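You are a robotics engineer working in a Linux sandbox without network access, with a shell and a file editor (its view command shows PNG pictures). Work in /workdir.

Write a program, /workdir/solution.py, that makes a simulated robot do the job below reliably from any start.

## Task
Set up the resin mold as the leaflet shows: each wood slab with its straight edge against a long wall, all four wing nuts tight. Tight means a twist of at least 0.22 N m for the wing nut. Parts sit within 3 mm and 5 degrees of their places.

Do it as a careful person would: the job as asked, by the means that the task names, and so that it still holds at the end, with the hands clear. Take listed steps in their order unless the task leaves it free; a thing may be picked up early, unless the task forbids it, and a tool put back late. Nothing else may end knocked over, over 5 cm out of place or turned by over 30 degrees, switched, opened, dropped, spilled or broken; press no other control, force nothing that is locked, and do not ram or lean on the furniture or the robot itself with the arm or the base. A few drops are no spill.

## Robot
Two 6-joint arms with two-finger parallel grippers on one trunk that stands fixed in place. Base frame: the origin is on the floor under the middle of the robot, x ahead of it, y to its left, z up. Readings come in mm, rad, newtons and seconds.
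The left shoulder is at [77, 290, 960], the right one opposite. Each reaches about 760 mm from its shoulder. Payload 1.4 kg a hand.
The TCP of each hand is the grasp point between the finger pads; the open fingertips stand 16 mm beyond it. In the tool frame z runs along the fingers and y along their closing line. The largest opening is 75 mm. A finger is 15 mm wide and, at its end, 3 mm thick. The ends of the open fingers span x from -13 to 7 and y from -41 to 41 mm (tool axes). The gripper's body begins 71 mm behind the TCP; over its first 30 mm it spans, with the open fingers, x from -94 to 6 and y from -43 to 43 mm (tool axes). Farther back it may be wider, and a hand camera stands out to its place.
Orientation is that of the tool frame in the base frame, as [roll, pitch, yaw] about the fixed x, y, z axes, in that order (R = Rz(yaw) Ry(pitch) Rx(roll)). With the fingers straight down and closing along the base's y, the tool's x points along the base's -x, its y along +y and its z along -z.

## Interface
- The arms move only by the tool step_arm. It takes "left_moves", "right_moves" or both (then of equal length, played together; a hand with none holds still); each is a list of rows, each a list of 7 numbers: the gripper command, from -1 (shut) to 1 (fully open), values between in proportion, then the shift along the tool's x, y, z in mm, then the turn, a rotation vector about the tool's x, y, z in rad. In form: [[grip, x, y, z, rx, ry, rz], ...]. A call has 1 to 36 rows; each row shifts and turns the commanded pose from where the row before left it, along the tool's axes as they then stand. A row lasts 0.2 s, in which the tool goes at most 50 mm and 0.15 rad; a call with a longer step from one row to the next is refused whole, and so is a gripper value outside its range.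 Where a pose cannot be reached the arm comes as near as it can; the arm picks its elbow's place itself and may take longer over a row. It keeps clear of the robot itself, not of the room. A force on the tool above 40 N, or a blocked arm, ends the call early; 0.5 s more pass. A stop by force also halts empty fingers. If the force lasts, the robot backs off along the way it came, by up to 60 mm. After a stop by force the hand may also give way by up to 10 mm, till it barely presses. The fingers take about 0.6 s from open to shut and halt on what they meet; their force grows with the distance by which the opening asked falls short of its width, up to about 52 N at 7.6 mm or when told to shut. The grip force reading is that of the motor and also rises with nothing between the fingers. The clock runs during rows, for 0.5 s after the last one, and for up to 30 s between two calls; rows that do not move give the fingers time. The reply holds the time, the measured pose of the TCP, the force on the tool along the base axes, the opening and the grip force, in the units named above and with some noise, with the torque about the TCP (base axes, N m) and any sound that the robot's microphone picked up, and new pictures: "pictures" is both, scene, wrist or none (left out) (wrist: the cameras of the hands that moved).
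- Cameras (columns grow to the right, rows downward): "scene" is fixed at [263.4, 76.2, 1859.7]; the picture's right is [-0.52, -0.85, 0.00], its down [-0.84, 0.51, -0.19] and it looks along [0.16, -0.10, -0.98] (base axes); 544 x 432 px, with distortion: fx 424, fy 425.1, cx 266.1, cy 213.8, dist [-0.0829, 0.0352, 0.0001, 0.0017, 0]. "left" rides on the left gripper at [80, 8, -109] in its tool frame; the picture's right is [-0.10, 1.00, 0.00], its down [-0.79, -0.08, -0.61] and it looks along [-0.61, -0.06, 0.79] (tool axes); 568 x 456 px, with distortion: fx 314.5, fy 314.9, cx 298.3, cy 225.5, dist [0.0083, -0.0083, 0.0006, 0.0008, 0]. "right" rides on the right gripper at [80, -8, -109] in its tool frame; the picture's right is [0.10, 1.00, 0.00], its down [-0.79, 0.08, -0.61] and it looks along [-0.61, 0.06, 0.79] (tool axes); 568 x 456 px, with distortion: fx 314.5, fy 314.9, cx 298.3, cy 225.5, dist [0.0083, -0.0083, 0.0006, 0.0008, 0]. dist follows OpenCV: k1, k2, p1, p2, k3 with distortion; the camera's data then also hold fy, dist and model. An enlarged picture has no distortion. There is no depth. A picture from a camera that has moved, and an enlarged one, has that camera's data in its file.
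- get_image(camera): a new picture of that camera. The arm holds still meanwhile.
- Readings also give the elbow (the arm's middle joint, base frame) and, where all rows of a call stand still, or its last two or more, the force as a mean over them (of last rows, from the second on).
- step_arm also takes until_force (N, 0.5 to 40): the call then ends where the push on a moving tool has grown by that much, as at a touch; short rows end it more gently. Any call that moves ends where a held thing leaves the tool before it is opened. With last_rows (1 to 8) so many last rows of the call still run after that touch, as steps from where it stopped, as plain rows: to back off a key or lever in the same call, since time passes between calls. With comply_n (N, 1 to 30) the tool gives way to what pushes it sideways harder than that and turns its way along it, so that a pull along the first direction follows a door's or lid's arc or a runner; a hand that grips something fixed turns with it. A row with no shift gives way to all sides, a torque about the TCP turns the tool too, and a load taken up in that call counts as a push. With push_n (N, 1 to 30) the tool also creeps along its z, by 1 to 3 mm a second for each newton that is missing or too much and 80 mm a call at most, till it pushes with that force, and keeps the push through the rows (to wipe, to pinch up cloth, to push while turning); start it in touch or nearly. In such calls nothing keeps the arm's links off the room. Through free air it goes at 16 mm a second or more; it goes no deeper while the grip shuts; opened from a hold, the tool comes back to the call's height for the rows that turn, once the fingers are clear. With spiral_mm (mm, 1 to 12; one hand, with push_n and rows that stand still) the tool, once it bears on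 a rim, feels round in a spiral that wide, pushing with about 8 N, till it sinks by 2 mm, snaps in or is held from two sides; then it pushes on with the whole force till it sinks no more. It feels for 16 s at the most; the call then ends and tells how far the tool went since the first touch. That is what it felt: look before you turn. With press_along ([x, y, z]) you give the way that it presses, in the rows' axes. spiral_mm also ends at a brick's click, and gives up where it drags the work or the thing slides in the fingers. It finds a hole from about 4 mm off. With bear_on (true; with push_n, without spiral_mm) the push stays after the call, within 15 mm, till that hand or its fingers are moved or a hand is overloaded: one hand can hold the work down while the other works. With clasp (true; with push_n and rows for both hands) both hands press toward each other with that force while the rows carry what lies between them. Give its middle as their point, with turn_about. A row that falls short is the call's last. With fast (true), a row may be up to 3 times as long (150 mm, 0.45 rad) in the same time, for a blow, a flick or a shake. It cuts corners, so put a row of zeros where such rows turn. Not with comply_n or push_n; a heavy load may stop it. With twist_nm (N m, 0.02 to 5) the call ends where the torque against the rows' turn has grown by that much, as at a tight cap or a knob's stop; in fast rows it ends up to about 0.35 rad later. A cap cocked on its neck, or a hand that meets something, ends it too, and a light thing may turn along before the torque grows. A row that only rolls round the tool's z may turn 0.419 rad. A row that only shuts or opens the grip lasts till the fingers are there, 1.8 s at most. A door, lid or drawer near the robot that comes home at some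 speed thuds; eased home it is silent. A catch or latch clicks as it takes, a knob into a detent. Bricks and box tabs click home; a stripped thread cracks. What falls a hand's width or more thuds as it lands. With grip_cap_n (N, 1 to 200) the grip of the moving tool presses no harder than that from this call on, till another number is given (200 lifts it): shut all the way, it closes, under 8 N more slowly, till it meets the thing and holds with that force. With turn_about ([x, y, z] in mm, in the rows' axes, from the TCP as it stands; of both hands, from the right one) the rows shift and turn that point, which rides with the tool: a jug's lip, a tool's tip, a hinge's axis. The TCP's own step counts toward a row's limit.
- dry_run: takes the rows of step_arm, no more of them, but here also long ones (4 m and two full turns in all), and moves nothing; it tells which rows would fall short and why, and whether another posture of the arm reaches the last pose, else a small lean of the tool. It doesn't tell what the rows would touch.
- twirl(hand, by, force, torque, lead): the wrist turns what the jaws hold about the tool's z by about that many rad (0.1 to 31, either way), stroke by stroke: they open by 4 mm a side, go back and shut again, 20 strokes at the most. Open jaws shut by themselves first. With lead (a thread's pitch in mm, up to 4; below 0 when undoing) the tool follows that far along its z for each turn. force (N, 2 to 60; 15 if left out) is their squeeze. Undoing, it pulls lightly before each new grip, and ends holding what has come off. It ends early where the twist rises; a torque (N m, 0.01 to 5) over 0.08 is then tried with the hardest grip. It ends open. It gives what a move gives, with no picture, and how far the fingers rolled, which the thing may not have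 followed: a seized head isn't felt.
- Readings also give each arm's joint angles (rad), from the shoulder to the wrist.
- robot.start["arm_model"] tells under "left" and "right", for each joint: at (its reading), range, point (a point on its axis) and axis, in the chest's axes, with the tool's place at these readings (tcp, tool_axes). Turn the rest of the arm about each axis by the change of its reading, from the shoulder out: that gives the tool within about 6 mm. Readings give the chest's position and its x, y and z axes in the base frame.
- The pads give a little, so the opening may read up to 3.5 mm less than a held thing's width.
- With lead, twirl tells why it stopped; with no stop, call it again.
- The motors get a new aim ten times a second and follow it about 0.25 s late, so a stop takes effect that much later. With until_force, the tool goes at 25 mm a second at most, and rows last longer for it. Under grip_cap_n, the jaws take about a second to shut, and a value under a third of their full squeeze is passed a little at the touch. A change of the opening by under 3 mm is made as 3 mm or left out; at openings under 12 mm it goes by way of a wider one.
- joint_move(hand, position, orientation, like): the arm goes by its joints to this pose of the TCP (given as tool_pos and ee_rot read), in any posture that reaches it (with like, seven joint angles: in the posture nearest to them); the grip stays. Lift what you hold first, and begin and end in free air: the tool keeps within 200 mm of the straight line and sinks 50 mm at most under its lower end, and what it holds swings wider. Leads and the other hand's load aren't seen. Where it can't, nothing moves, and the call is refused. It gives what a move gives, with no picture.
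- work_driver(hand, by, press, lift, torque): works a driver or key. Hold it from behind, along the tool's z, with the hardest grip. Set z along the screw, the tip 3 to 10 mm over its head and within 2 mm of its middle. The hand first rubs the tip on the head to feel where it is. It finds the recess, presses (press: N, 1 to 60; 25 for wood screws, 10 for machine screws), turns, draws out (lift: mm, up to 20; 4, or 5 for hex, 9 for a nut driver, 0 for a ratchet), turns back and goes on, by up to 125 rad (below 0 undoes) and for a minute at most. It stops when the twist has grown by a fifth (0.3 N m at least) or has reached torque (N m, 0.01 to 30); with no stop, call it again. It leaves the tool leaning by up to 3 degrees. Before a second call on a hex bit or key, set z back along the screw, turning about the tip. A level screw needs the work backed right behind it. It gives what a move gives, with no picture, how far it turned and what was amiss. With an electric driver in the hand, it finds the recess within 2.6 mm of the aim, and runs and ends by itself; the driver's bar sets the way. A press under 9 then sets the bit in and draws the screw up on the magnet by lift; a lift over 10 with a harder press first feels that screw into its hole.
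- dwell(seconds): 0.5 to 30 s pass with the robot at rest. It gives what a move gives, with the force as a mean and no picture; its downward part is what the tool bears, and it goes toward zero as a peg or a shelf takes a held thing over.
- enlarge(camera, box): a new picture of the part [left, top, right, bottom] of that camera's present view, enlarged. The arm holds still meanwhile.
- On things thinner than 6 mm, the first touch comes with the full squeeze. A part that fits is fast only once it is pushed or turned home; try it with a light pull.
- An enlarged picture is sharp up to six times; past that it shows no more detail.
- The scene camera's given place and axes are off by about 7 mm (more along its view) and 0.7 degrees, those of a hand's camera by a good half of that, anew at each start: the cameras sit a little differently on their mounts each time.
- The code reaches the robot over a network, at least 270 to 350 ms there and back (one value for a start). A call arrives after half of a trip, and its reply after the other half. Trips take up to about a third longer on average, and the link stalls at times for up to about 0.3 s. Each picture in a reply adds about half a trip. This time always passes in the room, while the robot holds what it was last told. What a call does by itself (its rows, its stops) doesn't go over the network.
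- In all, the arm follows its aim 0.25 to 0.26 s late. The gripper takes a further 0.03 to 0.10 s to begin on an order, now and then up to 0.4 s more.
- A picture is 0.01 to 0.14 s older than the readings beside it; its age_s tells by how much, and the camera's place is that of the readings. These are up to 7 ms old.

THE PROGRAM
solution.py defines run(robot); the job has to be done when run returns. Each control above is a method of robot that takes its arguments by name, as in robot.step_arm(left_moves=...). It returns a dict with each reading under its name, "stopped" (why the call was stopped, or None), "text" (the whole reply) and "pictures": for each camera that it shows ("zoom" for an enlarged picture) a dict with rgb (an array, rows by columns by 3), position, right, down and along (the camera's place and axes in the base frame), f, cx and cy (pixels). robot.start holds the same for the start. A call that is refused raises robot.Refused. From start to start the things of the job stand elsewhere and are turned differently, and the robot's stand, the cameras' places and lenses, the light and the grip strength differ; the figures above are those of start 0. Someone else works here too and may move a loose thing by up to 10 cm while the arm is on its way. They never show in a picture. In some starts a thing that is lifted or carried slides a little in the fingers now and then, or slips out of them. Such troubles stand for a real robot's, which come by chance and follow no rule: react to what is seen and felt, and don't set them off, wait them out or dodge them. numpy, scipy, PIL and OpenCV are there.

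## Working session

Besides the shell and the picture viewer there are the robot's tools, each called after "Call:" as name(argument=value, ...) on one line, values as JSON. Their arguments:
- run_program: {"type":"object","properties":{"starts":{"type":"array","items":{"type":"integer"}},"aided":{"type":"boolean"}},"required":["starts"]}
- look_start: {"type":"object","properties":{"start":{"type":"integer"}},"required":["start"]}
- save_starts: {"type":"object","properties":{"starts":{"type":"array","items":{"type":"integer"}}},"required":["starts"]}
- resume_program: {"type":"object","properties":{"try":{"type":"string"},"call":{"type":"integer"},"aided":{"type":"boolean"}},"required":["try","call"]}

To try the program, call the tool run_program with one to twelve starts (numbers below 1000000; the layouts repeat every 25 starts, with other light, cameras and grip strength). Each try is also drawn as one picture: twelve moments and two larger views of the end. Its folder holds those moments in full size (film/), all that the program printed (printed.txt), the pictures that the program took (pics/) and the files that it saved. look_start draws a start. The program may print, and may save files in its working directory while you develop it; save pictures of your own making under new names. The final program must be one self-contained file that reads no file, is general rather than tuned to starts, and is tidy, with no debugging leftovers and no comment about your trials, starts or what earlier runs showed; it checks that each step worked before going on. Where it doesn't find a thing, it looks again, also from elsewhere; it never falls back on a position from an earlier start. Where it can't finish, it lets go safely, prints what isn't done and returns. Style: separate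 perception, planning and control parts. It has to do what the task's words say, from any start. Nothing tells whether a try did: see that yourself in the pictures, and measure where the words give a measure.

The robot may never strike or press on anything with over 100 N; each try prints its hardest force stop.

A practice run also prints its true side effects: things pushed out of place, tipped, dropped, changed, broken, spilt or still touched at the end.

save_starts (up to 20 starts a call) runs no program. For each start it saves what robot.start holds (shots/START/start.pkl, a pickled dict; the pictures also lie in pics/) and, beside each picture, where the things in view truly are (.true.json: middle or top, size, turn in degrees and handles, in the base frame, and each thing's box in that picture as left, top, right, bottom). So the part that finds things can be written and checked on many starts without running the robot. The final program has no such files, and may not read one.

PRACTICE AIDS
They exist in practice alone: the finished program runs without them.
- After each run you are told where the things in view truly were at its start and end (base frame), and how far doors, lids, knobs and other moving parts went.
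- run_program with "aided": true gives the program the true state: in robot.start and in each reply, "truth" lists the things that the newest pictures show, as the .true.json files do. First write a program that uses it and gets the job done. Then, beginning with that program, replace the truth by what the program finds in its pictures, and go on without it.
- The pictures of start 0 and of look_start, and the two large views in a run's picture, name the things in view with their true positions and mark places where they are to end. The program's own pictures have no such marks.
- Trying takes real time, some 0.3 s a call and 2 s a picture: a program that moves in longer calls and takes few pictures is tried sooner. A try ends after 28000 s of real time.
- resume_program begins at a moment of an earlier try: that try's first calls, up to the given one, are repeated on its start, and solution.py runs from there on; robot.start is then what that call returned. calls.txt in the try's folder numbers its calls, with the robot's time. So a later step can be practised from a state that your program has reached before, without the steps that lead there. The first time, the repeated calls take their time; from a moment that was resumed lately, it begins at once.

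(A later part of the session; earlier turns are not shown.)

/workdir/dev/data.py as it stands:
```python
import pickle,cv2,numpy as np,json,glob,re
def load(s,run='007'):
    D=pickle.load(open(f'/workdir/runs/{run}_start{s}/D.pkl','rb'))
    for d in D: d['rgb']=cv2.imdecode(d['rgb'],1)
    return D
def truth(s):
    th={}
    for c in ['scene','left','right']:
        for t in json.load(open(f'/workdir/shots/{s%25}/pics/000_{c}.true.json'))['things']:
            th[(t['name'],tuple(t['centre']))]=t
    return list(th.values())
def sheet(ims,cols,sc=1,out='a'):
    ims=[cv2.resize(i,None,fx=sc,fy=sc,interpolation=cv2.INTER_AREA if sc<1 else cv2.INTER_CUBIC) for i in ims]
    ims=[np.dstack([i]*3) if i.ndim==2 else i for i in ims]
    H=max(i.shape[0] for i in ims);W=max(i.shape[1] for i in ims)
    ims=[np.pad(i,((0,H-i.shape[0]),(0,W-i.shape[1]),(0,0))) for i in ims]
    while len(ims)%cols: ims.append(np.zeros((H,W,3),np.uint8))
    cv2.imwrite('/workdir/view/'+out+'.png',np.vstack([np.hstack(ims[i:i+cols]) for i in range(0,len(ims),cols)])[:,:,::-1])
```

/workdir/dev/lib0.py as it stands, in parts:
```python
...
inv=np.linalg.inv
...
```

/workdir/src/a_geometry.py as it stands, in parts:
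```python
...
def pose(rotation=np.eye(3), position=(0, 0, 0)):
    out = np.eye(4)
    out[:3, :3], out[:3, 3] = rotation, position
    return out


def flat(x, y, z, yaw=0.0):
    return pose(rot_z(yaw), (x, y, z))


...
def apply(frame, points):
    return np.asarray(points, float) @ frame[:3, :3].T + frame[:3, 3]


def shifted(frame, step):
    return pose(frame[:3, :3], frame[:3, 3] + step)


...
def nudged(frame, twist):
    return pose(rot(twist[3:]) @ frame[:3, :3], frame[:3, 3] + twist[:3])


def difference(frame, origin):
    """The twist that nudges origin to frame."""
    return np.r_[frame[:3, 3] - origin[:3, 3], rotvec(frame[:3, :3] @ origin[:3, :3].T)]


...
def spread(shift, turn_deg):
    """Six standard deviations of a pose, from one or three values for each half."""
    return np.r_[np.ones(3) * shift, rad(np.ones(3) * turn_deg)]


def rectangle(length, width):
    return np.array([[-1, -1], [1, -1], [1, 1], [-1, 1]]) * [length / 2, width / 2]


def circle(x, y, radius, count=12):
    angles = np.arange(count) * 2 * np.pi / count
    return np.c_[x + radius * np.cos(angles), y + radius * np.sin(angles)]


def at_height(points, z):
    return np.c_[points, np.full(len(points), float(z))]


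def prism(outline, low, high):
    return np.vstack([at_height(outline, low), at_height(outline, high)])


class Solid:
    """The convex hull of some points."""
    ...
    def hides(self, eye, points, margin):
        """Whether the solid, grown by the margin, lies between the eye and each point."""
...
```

```bash
cd /workdir; cat > src/b_models.py <<'E'
# ======================================================================================
# Models of the parts, the hand and the arm
# ======================================================================================
STUD_X, STUD_Y, STUD_RADIUS, STUD_TOP = 60.0, 81.0, 4.0, 65.0
PLATE_TOP = 12.0
WALL_HEIGHT = 26.0
NOTCH_X, NOTCH_WIDTH, NOTCH_DEPTH = 116.0, 13.0, 5.0
BARK = 2.2


class Shape:
    """A part as the cameras see it: a top face with holes and posts, over a solid body.

    Its x runs along its length and its z up from its underside.
    """

    def __init__(self, name, colour, outline, height, holes=(), posts=(), hull=None, period=2 * np.pi):
        self.name, self.colour, self.height, self.period = name, colour, height, period
        self.outline, self.holes, self.posts = np.asarray(outline, float), holes, posts
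        self.footprint = self.outline if hull is None else hull
        self.length, self.width = np.ptp(self.footprint, axis=0)
        self.body = Solid(prism(self.footprint, 0, height))
        self.post_solids = [Solid(prism(circle(x, y, STUD_RADIUS), height, top)) for x, y, top in posts]
        self.solids = [self.body] + self.post_solids
        self.top = max([height] + [top for _, _, top in posts])
        self.rim, self.outward = self._rim()
        self.face = self._face()

    def _rim(self):
        points, normals = [], []
        for a, b in zip(self.outline, np.roll(self.outline, -1, axis=0)):
            length = norm(b - a)
            along = (b - a) / length
            count = max(1, int((length - 1) / 1.5))
            for s in (np.arange(count) + 0.5) * (length - 1) / count + 0.5:
                points.append(a + s * along)
                normals.append([along[1], -along[0]])
        for x, y, radius in self.holes:
            ring = circle(0, 0, 1, 28)
            points.extend(ring * radius + [x, y])
            normals.extend(-ring)
        return at_height(points, self.height), at_height(normals, 0)

    def _face(self):
        step = max(1.5, np.sqrt(self.length * self.width / 250))
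        xs, ys = (np.arange(-size / 2 + step / 2, size / 2, step) for size in (self.length, self.width))
        contour = self.outline.astype(np.float32)
        inside = [(x, y) for x in xs for y in ys
                  if cv2.pointPolygonTest(contour, (x, y), True) > 1.2
                  and all(np.hypot(x - hx, y - hy) > r + 1.2 for hx, hy, r in self.holes)]
        return at_height(inside, self.height)


def long_wall_outline():
    near, far, inner = NOTCH_X - NOTCH_WIDTH / 2, NOTCH_X + NOTCH_WIDTH / 2, 11 - NOTCH_DEPTH
    half = [(132, 11), (far, 11), (far, inner), (near, inner), (near, 11)]
    return [(-132, -11), (132, -11)] + half + [(-x, y) for x, y in half[::-1]]


def slab_shape(name, widths):
    """A slab from its widths at even steps; the straight edge is on its -y side."""
    xs, edge = np.linspace(108.5, -108.5, len(widths)), -(max(widths) + BARK) / 2
    wavy = np.c_[xs, edge + np.array(widths[::-1])]
    straight = [(-108.5, edge), (108.5, edge)]
    shape = Shape(name + " slab", name, np.vstack([straight, wavy]), 18.0,
                  hull=np.vstack([straight, wavy + [0, BARK]]))
    return shape


STUDS = [(sx * STUD_X, sy * STUD_Y) for sy in (-1, 1) for sx in (-1, 1)]
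BASE = Shape("mold base", "white", rectangle(280, 200), PLATE_TOP,
             posts=[(x, y, STUD_TOP) for x, y in STUDS], period=np.pi)
LONG_WALL = Shape("long wall", "blue", long_wall_outline(), WALL_HEIGHT,
                  holes=[(-STUD_X, 0, 4.5), (STUD_X, 0, 4.5)])
SHORT_WALL = Shape("short wall", "blue", rectangle(149, 12), WALL_HEIGHT, period=np.pi)
WALNUT = slab_shape("walnut", [32.1, 30.9, 30.7, 31.8, 32.7, 33.4, 33.6, 34.1, 34.7, 36.6, 39.8, 43.0,
                               45.4, 46.2, 45.3, 43.3, 41.2, 39.8, 39.0, 38.3, 37.0, 35.4])
MAPLE = slab_shape("maple", [33.0, 36.4, 40.3, 43.0, 44.3, 44.4, 43.5, 42.7, 42.3, 42.2, 41.9, 40.8,
                             38.3, 34.8, 31.6, 29.8, 29.3, 30.4, 32.4, 34.2, 35.3, 35.8])
BAR = Shape("clamp bar", "metal", rectangle(190, 24), 18.0,
            holes=[(-STUD_Y, 0, 4.7), (STUD_Y, 0, 4.7)], period=np.pi)
NUT = Shape("wing nut", "metal", circle(0, 0, 8.2, 20), 10.0, holes=[(0, 0, 4.1)], period=np.pi)


def hand_solids(opening):
    """The fingers and the gripper's body, in the tool's axes."""
    solids = []
    for side in (-1, 1):
        tip = [(x, y, 16) for x in (-7, 6) for y in (0, 3.5)]
        bend = [(x, y, -22) for x in (-28, 8) for y in (0, 14)]
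        root = [(x, y, -71) for x in (-60, 9) for y in (0, 33)]
        for corners in (tip + bend, bend + root):
            solids.append(Solid(np.array(corners) * [1, side, 1] + [0, side * opening / 2, 0]))
    solids.append(Solid(list(itertools.product((-94, 9), (-opening / 2 - 36, opening / 2 + 36), (-101, -68)))))
    return solids

E
cat > src/c_vision.py <<'E'
# ======================================================================================
# Perception: pictures, and fitting the models to their edges
# ======================================================================================
class View:
    """One picture with its camera's data."""

    def __init__(self, picture):
        self.rgb = np.ascontiguousarray(picture["rgb"], np.float32)
        self.size = np.array(self.rgb.shape[1::-1])
        self.focal = np.array([picture["f"], picture.get("fy", picture["f"])], float)
        self.centre = np.array([picture["cx"], picture["cy"]], float)
        self.dist = np.asarray(picture.get("dist", np.zeros(5)), float)
        axes = np.array([picture["right"], picture["down"], picture["along"]], float).T
        self.pose = pose(Rotation.from_matrix(axes).as_matrix(), picture["position"])

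    def project(self, points):
        """Pixels of points that are given in the camera's axes."""
        xy = np.clip(points[..., :2] / np.maximum(points[..., 2:], 1.0), -1.6, 1.6)
        x, y = xy[..., 0], xy[..., 1]
        k1, k2, p1, p2, k3 = self.dist
        r2 = x * x + y * y
        radial = 1 + r2 * (k1 + r2 * (k2 + r2 * k3))
        bent = np.stack([x * radial + 2 * p1 * x * y + p2 * (r2 + 2 * x * x),
                         y * radial + p1 * (r2 + 2 * y * y) + 2 * p2 * x * y], axis=-1)
        return bent * self.focal + self.centre

    def shows(self, pixels, border=3):
        return ((pixels > border) & (pixels < self.size - 1 - border)).all(axis=-1)

    def sample(self, pixels):
        grid = pixels.reshape(len(pixels), -1, 2).astype(np.float32)
        out = cv2.remap(self.rgb, grid[..., 0], grid[..., 1], cv2.INTER_CUBIC, borderMode=cv2.BORDER_REPLICATE)
        return out.reshape(pixels.shape[:-1] + (3,)).clip(0, 255)


def tint(rgb):
    """Redness, blueness and brightness on logarithmic scales."""
    log = np.log(rgb + 12.0)
    return np.stack([log[..., 0] - log[..., 1], log[..., 2] - log[..., 1], log[..., 1]], axis=-1)


class Body:
    """A shape at a pose. With a spread, a fit may move it about that far from its start."""

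    def __init__(self, shape, frame, sigma=None):
        self.shape, self.pose, self.start, self.sigma = shape, frame, frame, sigma
        self.seen, self.support, self.sigma_after = 0, 0.0, sigma


def hidden(eye, points, blockers):
    out = np.zeros(len(points), bool)
    for frame, solids, margin in blockers:
        back = inv(frame)
        local_eye, local = apply(back, eye), apply(back, points)
        for solid in solids:
            out |= solid.hides(local_eye, local, margin)
    return out


def post_outlines(shape, eye):
    """Points and outward normals along the sides of a shape's posts, seen from the eye."""
    points, normals = [], []
    for x, y, top in shape.posts:
        ray = np.array([x, y]) - eye[:2]
        if norm(ray) > 5 * STUD_RADIUS:
            across = np.array([-ray[1], ray[0], 0]) / norm(ray)
            for z, side in itertools.product(np.arange(shape.height + 4, top - 2.5, 1.5), (-1, 1)):
                points.append([x, y, z] + side * STUD_RADIUS * across)
                normals.append(side * across)
    return np.reshape(points, (-1, 3)), np.reshape(normals, (-1, 3))


def find_edges(view, camera, body, blockers, reach):
    """Looks across each visible edge of a body, up to reach pixels to either side.

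    Returns the edge points, their normals in the picture, and for each the positions
    along the normal and the merits of the best few edges found there.
    """
    shape, eye = body.shape, camera[:3, 3]
    to_camera = inv(camera) @ body.pose
    sides, side_normals = post_outlines(shape, apply(inv(body.pose), eye))
    points, normals = np.vstack([shape.rim, sides]), np.vstack([shape.outward, side_normals])
    on_post = np.arange(len(points)) >= len(shape.rim)
    tangents = np.where(on_post[:, None], UP, np.cross(UP, normals))
    pixels = view.project(apply(to_camera, points))
    keep = view.shows(pixels) & (apply(to_camera, points)[:, 2] > 30)
    if not keep.any():
        return None
    own = [(body.pose, shape.post_solids, 1.0)]
    world = apply(body.pose, points)
    keep[keep] = ~hidden(eye, world[keep], blockers)
    keep[~on_post] &= ~hidden(eye, world[~on_post], own)
    along = view.project(apply(to_camera, points + 0.5 * tangents)) - pixels
    outward = view.project(apply(to_camera, points + 0.5 * normals)) - pixels
    weight = np.minimum(norm(along, axis=1), 1.5)
    along /= np.maximum(norm(along, axis=1, keepdims=True), 1e-9)
    across = along[:, ::-1] * [1, -1]
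    across *= np.where((across * outward).sum(axis=1) < 0, -1, 1)[:, None]
    face_pixels = view.project(apply(to_camera, shape.face))
    face = view.shows(face_pixels)
    face[face] = ~hidden(eye, apply(body.pose, shape.face[face]), blockers + own)
    if keep.sum() < 6 or face.sum() < 3:
        return None
    face_tint = np.median(tint(view.sample(face_pixels[face])), axis=0)
    points, pixels, along, across, on_post, weight = (
        a[keep] for a in (points, pixels, along, across, on_post, weight))

    offsets = np.arange(-reach - 4, reach + 4.1, 0.5)
    line = pixels[:, None] + offsets[:, None] * across[:, None]
    profile = sum(view.sample(line + k * along[:, None]) for k in (-1, 0, 1)) / 3
    slope = ndimage.gaussian_filter1d(profile, 1.5, axis=1, order=1) * 2
    strength = norm(slope, axis=2)
    tints = tint(ndimage.uniform_filter1d(profile, 3, axis=1))
    inside, outside = np.roll(tints, 5, axis=1), np.roll(tints, -5, axis=1)
    scale = [0.09, 0.09, 0.55 if shape.colour == "metal" else 0.3]
    like_inside, like_outside = (1 / (1 + (((t - face_tint) / scale) ** 2).sum(axis=2)) for t in (inside, outside))
    fitting = like_inside * (1.15 - like_outside)
    darker_inside = np.clip((outside - inside)[..., 2] / 0.3, 0, 1)
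    merit = strength ** 2 / (strength ** 2 + 49) * np.where(on_post[:, None], darker_inside, fitting)
    before, after = np.roll(strength, 1, axis=1), np.roll(strength, -1, axis=1)
    merit *= (strength > before) & (strength >= after) & (strength > 3) & (np.abs(offsets) <= reach)
    exact = offsets + 0.25 * (before - after) / np.minimum(before - 2 * strength + after, -1e-6)
    best = np.argsort(-merit, axis=1)[:, :3]
    found = np.take_along_axis(exact, best, axis=1) + (pixels * across).sum(axis=1, keepdims=True)
    return points, across, found, np.take_along_axis(merit, best, axis=1), weight


def fit(views, camera, bodies, hand=(), reaches=(10, 5, 2.5), margin=1.0):
    """Moves the camera and the bodies, each within its spread, till models and edges agree.

    camera is a Body without a shape, whose pose turns about its pivot; all views are
    taken from it. hand lists what else hides things: (pose, solids, margin).
    """
    movable = [item for item in [camera] + bodies if item.sigma is not None]
    slot = {id(item): slice(6 * i, 6 * i + 6) for i, item in enumerate(movable)}
    prior = np.concatenate([1 / item.sigma ** 2 for item in movable])
    coarsest = min(view.focal[0] for view in views)
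    for reach in reaches:
        matches = []
        for body, view in itertools.product(bodies, views):
            blockers = list(hand) + [(other.pose, other.shape.solids, margin) for other in bodies if other is not body]
            zoom = view.focal[0] / coarsest
            edges = find_edges(view, camera.pose @ camera.offset, body, blockers, np.ceil(reach * zoom))
            if edges is not None:
                matches.append((body, view, zoom, edges))
        for width in np.geomspace(0.6, 0.2, 4) * reach:
            normal = np.diag(prior)
            gradient = prior * np.concatenate([difference(item.pose, item.start) for item in movable])
            tally = {id(body): np.zeros(2) for body in bodies}
            lens = camera.pose @ camera.offset
            for body, view, zoom, (points, across, found, merit, weight) in matches:
                world = apply(body.pose, points)
                local = apply(inv(lens), world)
                errors = (view.project(local) * across).sum(axis=1, keepdims=True) - found
                trust = merit / (1 + (errors / (width * zoom)) ** 2) ** 2
                pick = trust.argmax(axis=1)[:, None]
                error, trust, merit = (np.take_along_axis(a, pick, axis=1)[:, 0] for a in (errors, trust, merit))
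                tally[id(body)] += [weight.sum(), weight @ ((np.abs(error) < 0.6 + 0.5 * zoom) & (merit > 0.04))]
                pull = across * view.focal / local[:, 2:]
                pull = np.c_[pull, -(pull * local[:, :2]).sum(axis=1) / local[:, 2]] @ lens[:3, :3].T
                jacobian = np.zeros((len(points), len(prior)))
                for item, sign in ((camera, -1), (body, 1)):
                    if item.sigma is not None:
                        jacobian[:, slot[id(item)]] = sign * np.c_[pull, np.cross(world - item.pose[:3, 3], pull)]
                weights = weight * trust / (zoom * (0.6 + 0.3 * width) ** 2)
                normal += jacobian.T @ (jacobian * weights[:, None])
                gradient += jacobian.T @ (weights * error)
            step = -np.linalg.solve(normal, gradient)
            for item in movable:
                item.pose = nudged(item.pose, step[slot[id(item)]])
    covariance = inv(normal)
    for item in movable:
        item.sigma_after = np.sqrt(np.diag(covariance)[slot[id(item)]])
    for body in bodies:
        body.seen, agreeing = tally[id(body)]
        body.support = agreeing / max(body.seen, 1)
    return matches


class Camera(Body):
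    """A camera for fit: it rides at an offset on a pose that may be moved."""

    def __init__(self, frame, offset=np.eye(4), sigma=None):
        super().__init__(None, frame, sigma)
        self.offset = offset

E
cat > dev/core.py <<'E'
import sys,glob
for f in sorted(glob.glob('/workdir/src/[a-z]_*.py')): exec(compile(open(f).read(),f,'exec'))
np.set_printoptions(precision=2,suppress=True,linewidth=180)
sys.path.insert(0,'/workdir/dev')
from data import *
def draw(view,lens,bodies,matches=(),sc=1):
    im=cv2.resize(view.rgb.astype(np.uint8),None,fx=sc,fy=sc,interpolation=cv2.INTER_CUBIC)
    dot=lambda p,c: cv2.circle(im,(int(round((p[0]+.5)*sc-.5)),int(round((p[1]+.5)*sc-.5))),0,c,-1)
    for b in bodies:
        for p in view.project(apply(inv(lens)@b.pose,b.shape.rim))[::2]: dot(p,(255,255,0))
    for b,v,zoom,(pts,ac,found,merit,w) in matches:
        if v is not view: continue
        px=view.project(apply(inv(lens)@b.pose,pts));e=np.abs((px*ac).sum(1,keepdims=True)-found)+99*(merit<.04)
        for p,k in zip(px,e.min(1)): dot(p,(0,255,0) if k<.6+.5*zoom else (255,0,0))
    return im
def true_bodies(s,sigma=None):
    out=[];T=truth(s)
    if not any(t['name']=='mold base' for t in T):
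        T.append(dict(name='mold base',centre=[570,{3:100,15:50}.get(s%25,0),0],yaw=-90))
    for t in T:
        sh,off={'mold base':(BASE,0),'long mold wall':(LONG_WALL,0),'short mold wall':(SHORT_WALL,90),'walnut slab':(WALNUT,0),'maple slab':(MAPLE,0),'clamp bar':(BAR,90),'wing nut':(NUT,0)}.get(t['name'],(None,0))
        if sh: out.append(Body(sh,flat(*t['centre'][:2],740,rad(t['yaw']+off)),sigma))
    return out
E
cat > dev/t1.py <<'E'
exec(open('/workdir/dev/core.py').read())
import time
ims=[];MAPS={}
for s in [0,9,10,16,18,22]:
    D=load(s);V=[View(d) for d in D if d['name']=='tile']
    B=[b for b in true_bodies(s) if b.shape is not NUT]
    piv=pose(position=(550,0,750));off=inv(piv)@V[0].pose
    # coarse shift search
    best=None
    for dx in range(-20,21,8):
      for dy in range(-20,21,8):
        cam=Camera(shifted(piv,[dx,dy,0]),off,spread(20,1));fit(V[2:3],cam,B,reaches=(10,4))
        sc=sum(b.seen*b.support for b in B)
        if best is None or sc>best[0]: best=(sc,cam)
    cam=best[1];fit(V,cam,B)
    for b in B: b.sigma=spread([.5,.5,.01],[.01,.01,.4])
    t=time.time();M=fit(V,cam,B,reaches=(5,2.5,2.5))
    print(s,difference(cam.pose,piv)*[1,1,1,57,57,57],' '.join('%s %.2f'%(b.shape.name[:5],b.support) for b in B),round(time.time()-t,2))
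    MAPS[s]=[(b.shape.name,b.pose) for b in B]
    if s in (9,18): ims+=[draw(v,cam.pose@off,B,M) for v in V[1:4]]
pickle.dump(MAPS,open('dev/maps.pkl','wb'))
sheet(ims,3,1)
E
python3 dev/t1.py
```

```text
0 [-8.34  1.32  1.81 -0.03  0.08 -0.09] long  1.00 short 1.00 walnu 1.00 clamp 1.00 long  1.00 short 1.00 maple 1.00 clamp 1.00 mold  1.00 0.58
9 [ -0.02 -21.88 -46.83  -2.1    1.14  -0.33] long  0.72 short 0.57 walnu 0.57 clamp 0.77 long  0.70 short 0.60 maple 0.62 clamp 0.57 mold  0.38 1.09
10 [  5.   -10.52   5.28  -0.31   0.01   0.38] long  1.00 short 0.51 walnu 0.63 clamp 1.00 long  1.00 short 0.55 maple 1.00 clamp 1.00 mold  1.00 0.57
16 [ 19.   -13.24   2.03  -0.45  -1.15   0.1 ] long  1.00 short 1.00 walnu 1.00 clamp 1.00 long  1.00 short 1.00 maple 1.00 clamp 1.00 mold  1.00 0.7
18 [-17.81  12.82  -7.06   0.69   0.04  -0.41] long  1.00 short 0.99 walnu 1.00 clamp 1.00 long  1.00 short 0.14 maple 0.99 clamp 1.00 mold  0.98 0.87
22 [10.79 21.88  0.38  0.84 -0.53  0.96] long  1.00 short 1.00 walnu 0.86 clamp 1.00 long  1.00 short 1.00 maple 1.00 clamp 1.00 mold  1.00 0.63
```

View /workdir/view/a.png

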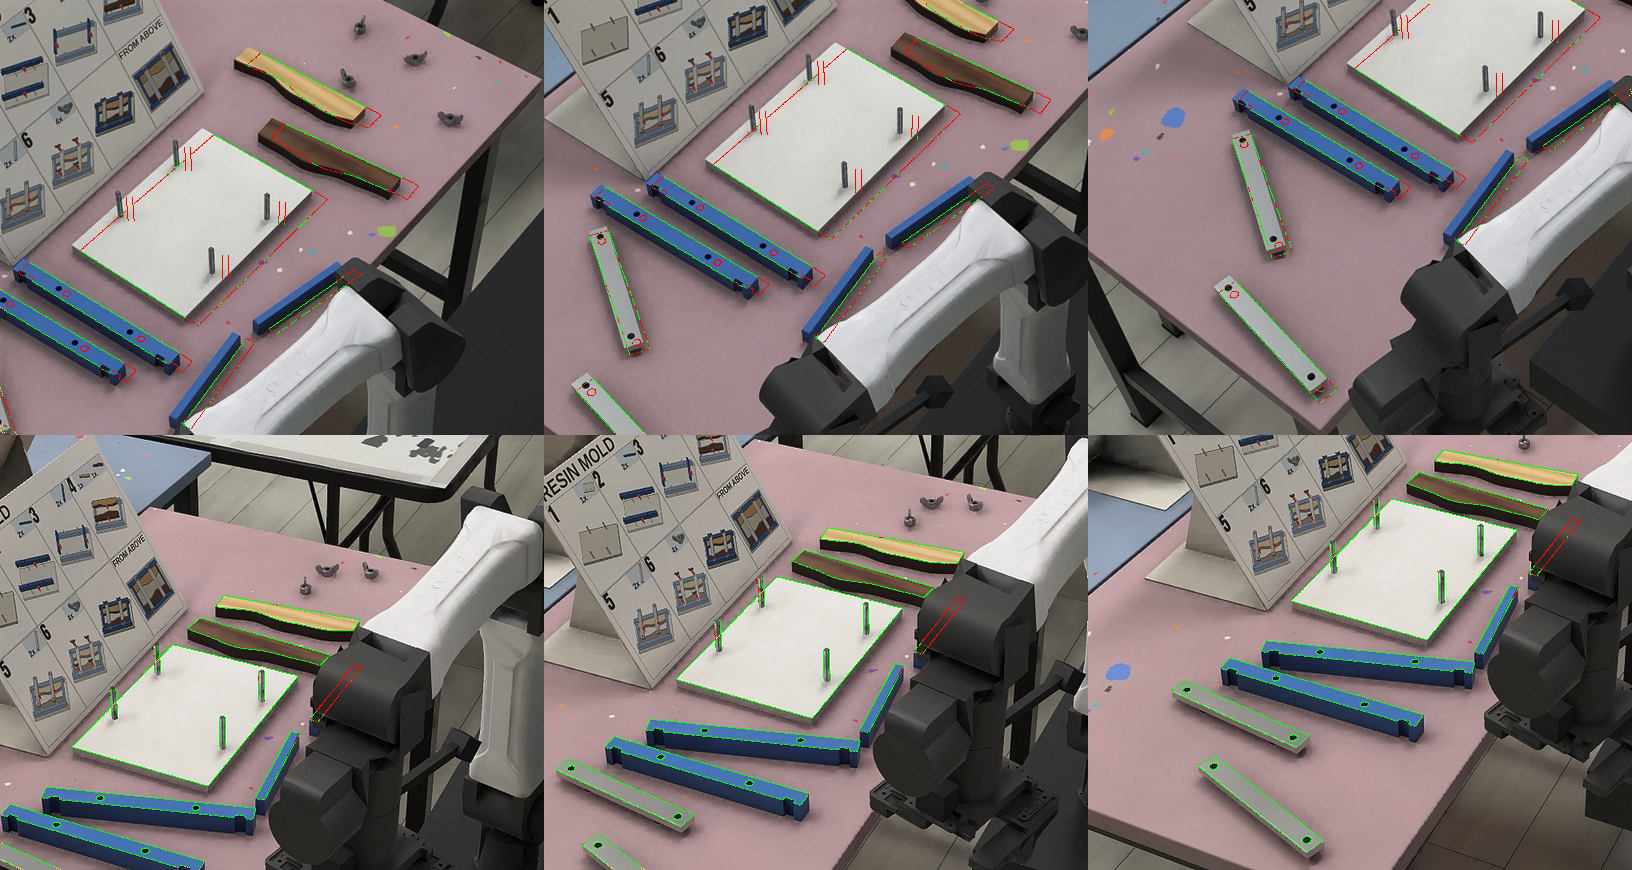

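```bash
cd /workdir; cat >> src/c_vision.py <<'E'

# ======================================================================================
# Perception: colours, and searching for things by them
# ======================================================================================
def table_tint(view):
    """The tint of the pink table top: the commonest colour that is neither grey nor wood."""
    tints = tint(cv2.blur(view.rgb, (5, 5))[::4, ::4]).reshape(-1, 3)
    pink = tints[(tints[:, 0] > 0.07) & (tints[:, 1] > -0.08) & (tints.sum(axis=1) > 4.3)
                 & (tints[:, 0] + tints[:, 1] > 0.12) & (tints[:, 0] > tints[:, 1])]
    if len(pink) < 100:
        return None
    middle = np.median(pink, axis=0)
    near = pink[norm((pink - middle)[:, :2], axis=1) < 0.06]
    return np.r_[np.median(near[:, :2], axis=0), np.percentile(near[:, 2], 65)] if len(near) else middle
E
cat > dev/t2.py <<'E'
exec(open('/workdir/dev/core.py').read())
MAPS=pickle.load(open('dev/maps.pkl','rb'))
SH={s.name:s for s in (BASE,LONG_WALL,SHORT_WALL,WALNUT,MAPLE,BAR)}
# raw histogram view: tints relative to table for all start pictures
H=np.zeros((300,300));H2=np.zeros((300,300));TT=[]
for s in range(25):
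    d=pickle.load(open(f'shots/{s}/start.pkl','rb'))
    for c in ('scene','left','right'):
        v=View(d['pictures'][c]);t=table_tint(v)
        if t is None: print(s,c,'none');continue
        TT.append(t)
print(np.percentile(TT,[0,10,50,90,100],axis=0))
S={}
for s in [0,10,16,18,22]:
    D=load(s);V=[View(d) for d in D if d['name']=='tile']
    B=[Body(SH[n],p) for n,p in MAPS[s]]
    piv=pose(position=(550,0,750));off=inv(piv)@V[0].pose
    best=None
    for dx in range(-20,21,10):
      for dy in range(-20,21,10):
        cam=Camera(shifted(piv,[dx,dy,0]),off,spread(20,1));fit(V[2:3],cam,B,reaches=(10,4))
        sc=sum(b.seen*b.support for b in B)
        if best is None or sc>best[0]: best=(sc,cam)
    cam=best[1];fit(V,cam,B)
    for v in V:
        t=table_tint(v)
        for b in B:
            px=v.project(apply(inv(cam.pose@off)@b.pose,b.shape.face));px=px[v.shows(px)]
            if len(px)>20 and b.support>.9: S.setdefault(b.shape.colour,[]).append(tint(v.sample(px))-t)
for k,v in S.items(): print(k,np.percentile(np.vstack(v),[3,25,50,75,97],axis=0).T.round(2).tolist())
E
python3 dev/t2.py
```

```text
[[ 0.09 -0.06  4.86]
 [ 0.12 -0.04  4.98]
 [ 0.15  0.    5.11]
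 [ 0.18  0.05  5.31]
 [ 0.21  0.06  5.37]]
walnut [[0.05, 0.09, 0.1, 0.12, 0.15], [-0.25, -0.22, -0.2, -0.18, -0.15], [-0.78, -0.69, -0.61, -0.54, -0.45]]
blue [[-0.64, -0.61, -0.55, -0.5, -0.37], [0.31, 0.35, 0.37, 0.39, 0.42], [-0.33, -0.24, -0.21, -0.18, -0.13]]
maple [[-0.12, -0.02, -0.0, 0.01, 0.03], [-0.44, -0.39, -0.36, -0.33, -0.28], [0.07, 0.11, 0.17, 0.21, 0.29]]
white [[-0.17, -0.16, -0.15, -0.14, -0.11], [-0.06, -0.05, -0.05, -0.04, -0.03], [0.24, 0.32, 0.35, 0.38, 0.48]]
metal [[-0.17, -0.16, -0.16, -0.15, -0.11], [-0.07, -0.04, -0.04, -0.03, -0.02], [-0.06, 0.02, 0.29, 0.32, 0.4]]
```

```bash
cd /workdir; cat >> src/c_vision.py <<'E'


# Tints relative to the table's: usual value and tolerance.
COLOURS = {"table": ((0, 0, -0.1), (0.06, 0.06, 0.6)),
           "blue": ((-0.54, 0.37, -0.2), (0.2, 0.13, 0.3)),
           "white": ((-0.15, -0.05, 0.35), (0.06, 0.06, 0.25)),
           "metal": ((-0.15, -0.04, 0.1), (0.06, 0.06, 0.55)),
           "maple": ((0.0, -0.36, 0.17), (0.1, 0.12, 0.35)),
           "walnut": ((0.1, -0.2, -0.6), (0.08, 0.08, 0.35))}


def colour_map(view, colour, table):
    """How well each pixel has the colour, from 0 to 1."""
    usual, tolerance = COLOURS[colour]
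    off = (((tint(cv2.GaussianBlur(view.rgb, (0, 0), 0.8)) - table - usual) / tolerance) ** 2).sum(axis=2)
    return (1 / (1 + (off / 2) ** 2)).astype(np.float32)


def clear_pixels(view, lens, blockers):
    """1 where none of the blockers covers the picture, else 0."""
    mask = np.ones(view.rgb.shape[:2], np.float32)
    for frame, solids, _ in blockers:
        for solid in solids:
            corners = apply(inv(lens) @ frame, solid.corners)
            corners[:, 2] = np.maximum(corners[:, 2], 10)
            pixels = corners[:, :2] / corners[:, 2:] * view.focal + view.centre
            cv2.fillConvexPoly(mask, cv2.convexHull(pixels.round().astype(np.int32)), 0)
    return cv2.erode(mask, np.ones((5, 5), np.uint8))


def sweep(view, camera, bodies, item, table, hand=()):
    """Moves one item (the camera or a body) within its spread till the colours agree."""
    lens = camera.pose @ camera.offset
    clear = clear_pixels(view, lens, hand)
    maps = {colour: (colour_map(view, colour, table) - 0.4) * clear
            for colour in {body.shape.colour for body in bodies}}
    probes = []
    for body in bodies:
        shape = body.shape
        every = max(1, len(shape.rim) // 70)
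        rim, outward = shape.rim[::every], shape.outward[::every]
        depth = min(6.0, shape.width / 4)
        points = np.vstack([rim - depth * outward, rim + depth * outward])
        probes.append((shape.colour, apply(body.pose, points), np.repeat([every, -0.7 * every], len(rim))))
    random = np.random.default_rng(0)
    twists = random.normal(size=(2000, 6)) * item.sigma
    pivot = item.pose[:3, 3]
    for blur in (6, 4, 3, 2, 1.5, 1):
        turns, scores = Rotation.from_rotvec(twists[:, 3:]).as_matrix(), np.zeros(len(twists))
        for colour, points, weights in probes:
            if item is camera:
                moved = (points - pivot - twists[:, None, :3]) @ turns + pivot
            else:
                moved = (points - pivot) @ turns.transpose(0, 2, 1) + pivot + twists[:, None, :3]
            pixels = view.project(apply(inv(lens), moved)).astype(np.float32)
            soft = cv2.GaussianBlur(maps[colour], (0, 0), blur)
            scores += cv2.remap(soft, pixels[..., 0], pixels[..., 1], cv2.INTER_LINEAR) @ weights
        scores -= 0.004 * np.abs(scores).max() * ((twists / item.sigma) ** 2).sum(axis=1)
        best = twists[np.argsort(-scores)[:25]]
        mix = random.integers(len(best), size=(3, 800))
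        twists = np.vstack([best, best[mix[0] // 2] + 0.5 * (best[mix[1]] - best[mix[2]])])
    item.pose = nudged(item.pose, best[0])

E
cat > dev/t3.py <<'E'
exec(open('/workdir/dev/core.py').read())
import time
MAPS=pickle.load(open('dev/maps.pkl','rb'))
SH={s.name:s for s in (BASE,LONG_WALL,SHORT_WALL,WALNUT,MAPLE,BAR)}
OUT={};ims=[]
for s in [0,9,10,16,18,22]:
    D=load(s);V=[View(d) for d in D if d['name']=='tile']
    B=[b for b in true_bodies(s) if b.shape is not NUT]
    piv=pose(position=(550,0,750));off=inv(piv)@V[0].pose
    cam=Camera(piv,off,spread([15,15,8],.7));sweep(V[2],cam,B,cam,table_tint(V[2]));fit(V,cam,B)
    for b in B: b.sigma=spread([.5,.5,.01],[.01,.01,.4])
    fit(V,cam,B,reaches=(5,2.5,2.5));MAPS[s]=[(b.shape.name,b.pose) for b in B]
    st=pickle.load(open(f'shots/{s}/start.pkl','rb'))
    for h in ('left','right'):
        X=inv(pose(Rotation.from_euler('xyz',st[h+'_ee_rot']).as_matrix(),st[h+'_tool_pos']))@View(st['pictures'][h]).pose
        line=[]
        for d in D:
            if d.get('hand')!=h or d['name']=='tip': continue
            v=View(d);B=[Body(SH[n],p) for n,p in MAPS[s]]
            T=v.pose@inv(X);cam=Camera(T,X,spread(6,3))
            hand=lambda:[(cam.pose,hand_solids(d['w']),5.)]
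            t0=time.time();sweep(v,cam,B,cam,table_tint(v),hand());t1=time.time()
            M=fit([v],cam,B,hand(),reaches=(10,6,3,2.5));seen=sum(b.seen for b in B);sup=sum(b.seen*b.support for b in B)/seen
            OUT.setdefault((s,h),[]).append(dict(read=T,tool=d['tool'],cmd=d['cmd'],q=d['q'],X=X,true=cam.pose,sup=sup,seen=seen,sig=cam.sigma_after))
            line.append('%.2f'%sup)
            if s==9 and h=='left' and len(ims)<6: ims.append(draw(v,cam.pose@X,B,M))
        print(s,h,' '.join(line),round(t1-t0,2),round(time.time()-t1,2))
pickle.dump(MAPS,open('dev/maps.pkl','wb'));pickle.dump(OUT,open('dev/calib.pkl','wb'))
sheet(ims,3,1)
for k in [(0,'left'),(9,'right')]:
  for o in OUT[k]: print(difference(o['true'],o['read'])*[1,1,1,57.3,57.3,57.3],np.array(o['q']),o['sig']*[1,1,1,57,57,57])
E
python3 dev/t3.py
```

```text
0 left 0.87 0.92 0.83 0.89 0.80 0.81 0.97 1.00 0.84 0.93 0.96 0.82 0.81 0.96 0.81 0.86 0.12
0 right 0.84 0.97 0.84 0.82 0.81 0.95 0.72 0.80 0.90 1.00 0.85 0.87 0.92 0.99 0.83 0.87 0.11
9 left 0.93 0.81 0.78 1.00 1.00 0.91 0.98 0.83 1.00 0.98 0.99 1.00 0.93 0.89 1.00 0.98 0.11
9 right 0.86 0.90 0.77 0.86 0.79 0.79 0.84 0.83 0.78 0.97 0.78 0.93 0.84 0.82 0.74 1.0 0.17
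10 left 0.89 0.80 0.83 0.92 0.88 0.92 0.98 0.95 0.82 0.89 0.99 0.84 0.69 0.85 0.83 0.94 0.14
10 right 0.87 0.82 0.94 0.90 0.85 0.89 0.80 0.83 0.68 0.88 0.91 0.71 0.89 0.90 0.80 0.93 0.17
16 left 0.90 0.96 1.00 0.98 0.68 0.97 0.93 0.85 0.80 0.93 0.79 0.86 0.93 0.99 0.66 1.35 0.18
16 right 0.84 0.98 0.85 0.92 0.96 0.98 0.74 0.83 0.99 0.74 0.78 0.98 0.90 0.96 0.85 1.06 0.24
18 left 0.82 0.98 0.71 0.99 0.88 0.71 0.74 0.98 0.81 0.82 0.95 0.71 0.86 0.77 0.88 1.26 0.18
18 right 0.74 0.72 0.80 0.87 0.75 0.86 0.91 0.87 0.70 0.71 0.76 0.67 0.89 0.71 0.72 0.97 0.12
22 left 0.89 0.99 0.84 1.00 1.00 0.78 0.90 0.91 0.92 0.93 0.79 0.91 0.96 0.79 0.89 1.0 0.16
22 right 0.94 0.84 0.97 0.75 0.97 0.91 0.87 0.88 0.98 0.91 0.88 0.95 0.89 0.77 0.94 0.94 0.09
[-0.29  2.51 -3.37  2.1   0.67  0.63] [0.61 0.65 0.   1.14 1.1  1.57 0.  ] [0.19 0.25 0.31 0.06 0.08 0.03]
[-1.13  0.7  -0.52  1.98  1.2   0.43] [ 0.27  0.88  0.    1.04  1.12  1.57 -0.86] [0.15 0.13 0.1  0.08 0.06 0.02]
[ 1.23  3.85 -8.64  1.74  0.33  0.6 ] [0.7  0.78 0.   1.18 0.77 1.55 0.5 ] [0.14 0.15 0.21 0.05 0.07 0.04]
[ 2.24  8.99 -1.8   2.48 -0.4   0.75] [ 0.85  0.73  0.    1.37  0.68  1.59 -1.4 ] [0.22 0.22 0.19 0.06 0.13 0.04]
[-1.27  1.11 -1.55  2.06  1.21  0.43] [ 0.4   0.61  0.    1.53  0.72  1.58 -0.28] [0.1  0.08 0.09 0.03 0.05 0.02]
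[ 1.03  2.75 -5.43  2.09  0.54  0.82] [0.54 0.42 0.   1.67 0.72 1.54 1.49] [0.14 0.23 0.23 0.05 0.07 0.03]
[-0.99 -1.03 -1.68  3.12  0.72  0.74] [ 0.43  0.31  0.    1.96  0.54  1.6  -1.06] [0.19 0.34 0.29 0.17 0.08 0.05]
[ 0.41 -1.09  2.53  2.96  1.05  0.11] [ 0.16  0.41  0.    1.89  0.97  1.56 -1.33] [1.07 0.86 1.77 0.49 0.78 0.09]
[ 2.68  4.25 -4.08  1.83  1.18  0.34] [ 0.66  1.03  0.    0.85  1.02  1.58 -1.32] [0.14 0.13 0.12 0.06 0.06 0.04]
[-1.18  1.02  0.3   2.1   0.8   0.2 ] [ 0.39  0.64  0.    1.38  1.06  1.57 -0.38] [0.19 0.12 0.17 0.04 0.08 0.02]
[-0.69  0.3  -0.15  1.66  1.03  0.31] [ 0.13  0.85  0.    0.98  1.39  1.57 -0.49] [0.23 0.08 0.11 0.02 0.08 0.02]
[-0.87  0.44 -2.1   1.98  0.7   0.4 ] [0.29 0.34 0.   1.78 1.04 1.57 1.1 ] [0.11 0.27 0.39 0.08 0.08 0.04]
[-0.98 -0.14 -4.73  1.89  0.84  0.69] [0.26 0.15 0.   2.26 0.41 1.53 1.04] [0.14 0.25 0.34 0.07 0.07 0.06]
[-1.26 -1.18 -5.16  1.96  0.78  0.45] [0.24 0.41 0.   1.74 0.72 1.54 1.14] [0.14 0.15 0.2  0.06 0.08 0.04]
[-0.27  2.02 -1.58  2.52  0.71  0.66] [ 0.52  0.33  0.    1.88  0.75  1.57 -0.3 ] [0.14 0.38 0.52 0.13 0.11 0.06]
[-0.7   2.95  1.08  0.39 -1.22  2.7 ] [ 0.84  1.14  0.    0.28  1.45  1.57 -0.  ] [0.18 0.31 0.35 0.05 0.07 0.05]
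[-1.29  0.91  4.69  0.45 -0.53  2.76] [ 0.62  0.45  0.    1.62  0.93  1.58 -0.82] [0.23 0.38 0.38 0.1  0.07 0.06]
[-4.35  8.52 -0.69 -1.01 -2.19  1.58] [ 0.41  0.89  0.    0.93  1.4   1.56 -1.48] [0.58 0.51 0.34 0.21 0.18 0.07]
[-0.58  1.38 -1.78 -0.36 -1.71  2.3 ] [0.64 0.78 0.   1.24 0.94 1.57 1.11] [0.09 0.19 0.14 0.04 0.05 0.04]
[-0.73  1.46 -1.91  0.2  -1.6   2.84] [ 0.4   0.69  0.    1.3   0.81  1.59 -0.18] [0.19 0.11 0.2  0.03 0.09 0.04]
[-3.38  3.12  8.17 -0.64 -0.53  1.93] [ 0.57  0.13  0.    2.1   0.53  1.64 -1.16] [0.35 0.28 0.53 0.11 0.09 0.05]
[-2.4  -3.    4.2   0.56 -0.45  2.88] [ 0.88  0.65  0.    1.48  0.63  1.63 -0.75] [0.11 0.28 0.21 0.05 0.05 0.04]
[-2.64  1.11  0.96  0.02 -1.57  2.83] [0.68 0.65 0.   1.29 0.85 1.59 0.17] [0.13 0.15 0.18 0.03 0.06 0.03]
[ 0.05  1.67 -4.52  0.08 -2.11  2.67] [0.49 0.95 0.   0.89 1.22 1.58 0.52] [0.1  0.14 0.16 0.03 0.07 0.03]
[-2.42 -0.21  1.95  0.23 -0.86  2.47] [ 0.81  0.67  0.    1.4   0.79  1.6  -0.32] [0.11 0.17 0.28 0.05 0.05 0.05]
[-1.34  0.74 -3.09 -0.01 -2.6   2.83] [0.55 0.8  0.   1.22 0.83 1.58 0.37] [0.09 0.1  0.15 0.02 0.06 0.03]
[-0.7  -5.34  6.44 -0.06 -0.82  2.89] [ 0.86  0.96  0.    0.85  1.13  1.59 -1.3 ] [0.22 0.42 0.34 0.05 0.09 0.05]
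[-4.58 -0.99  1.09  0.42 -1.38  2.96] [ 0.91  0.38  0.    1.89  0.55  1.62 -0.76] [0.28 0.18 0.39 0.05 0.08 0.06]
[-4.26 -5.06  2.25  1.47 -0.38  3.31] [ 0.89  0.76  0.    1.32  1.07  1.58 -0.48] [0.28 0.26 0.59 0.09 0.14 0.05]
[-3.23  3.94  0.15 -0.19 -1.87  2.29] [ 0.67  0.29  0.    2.04  0.38  1.6  -0.  ] [0.27 0.22 0.4  0.05 0.08 0.06]
```

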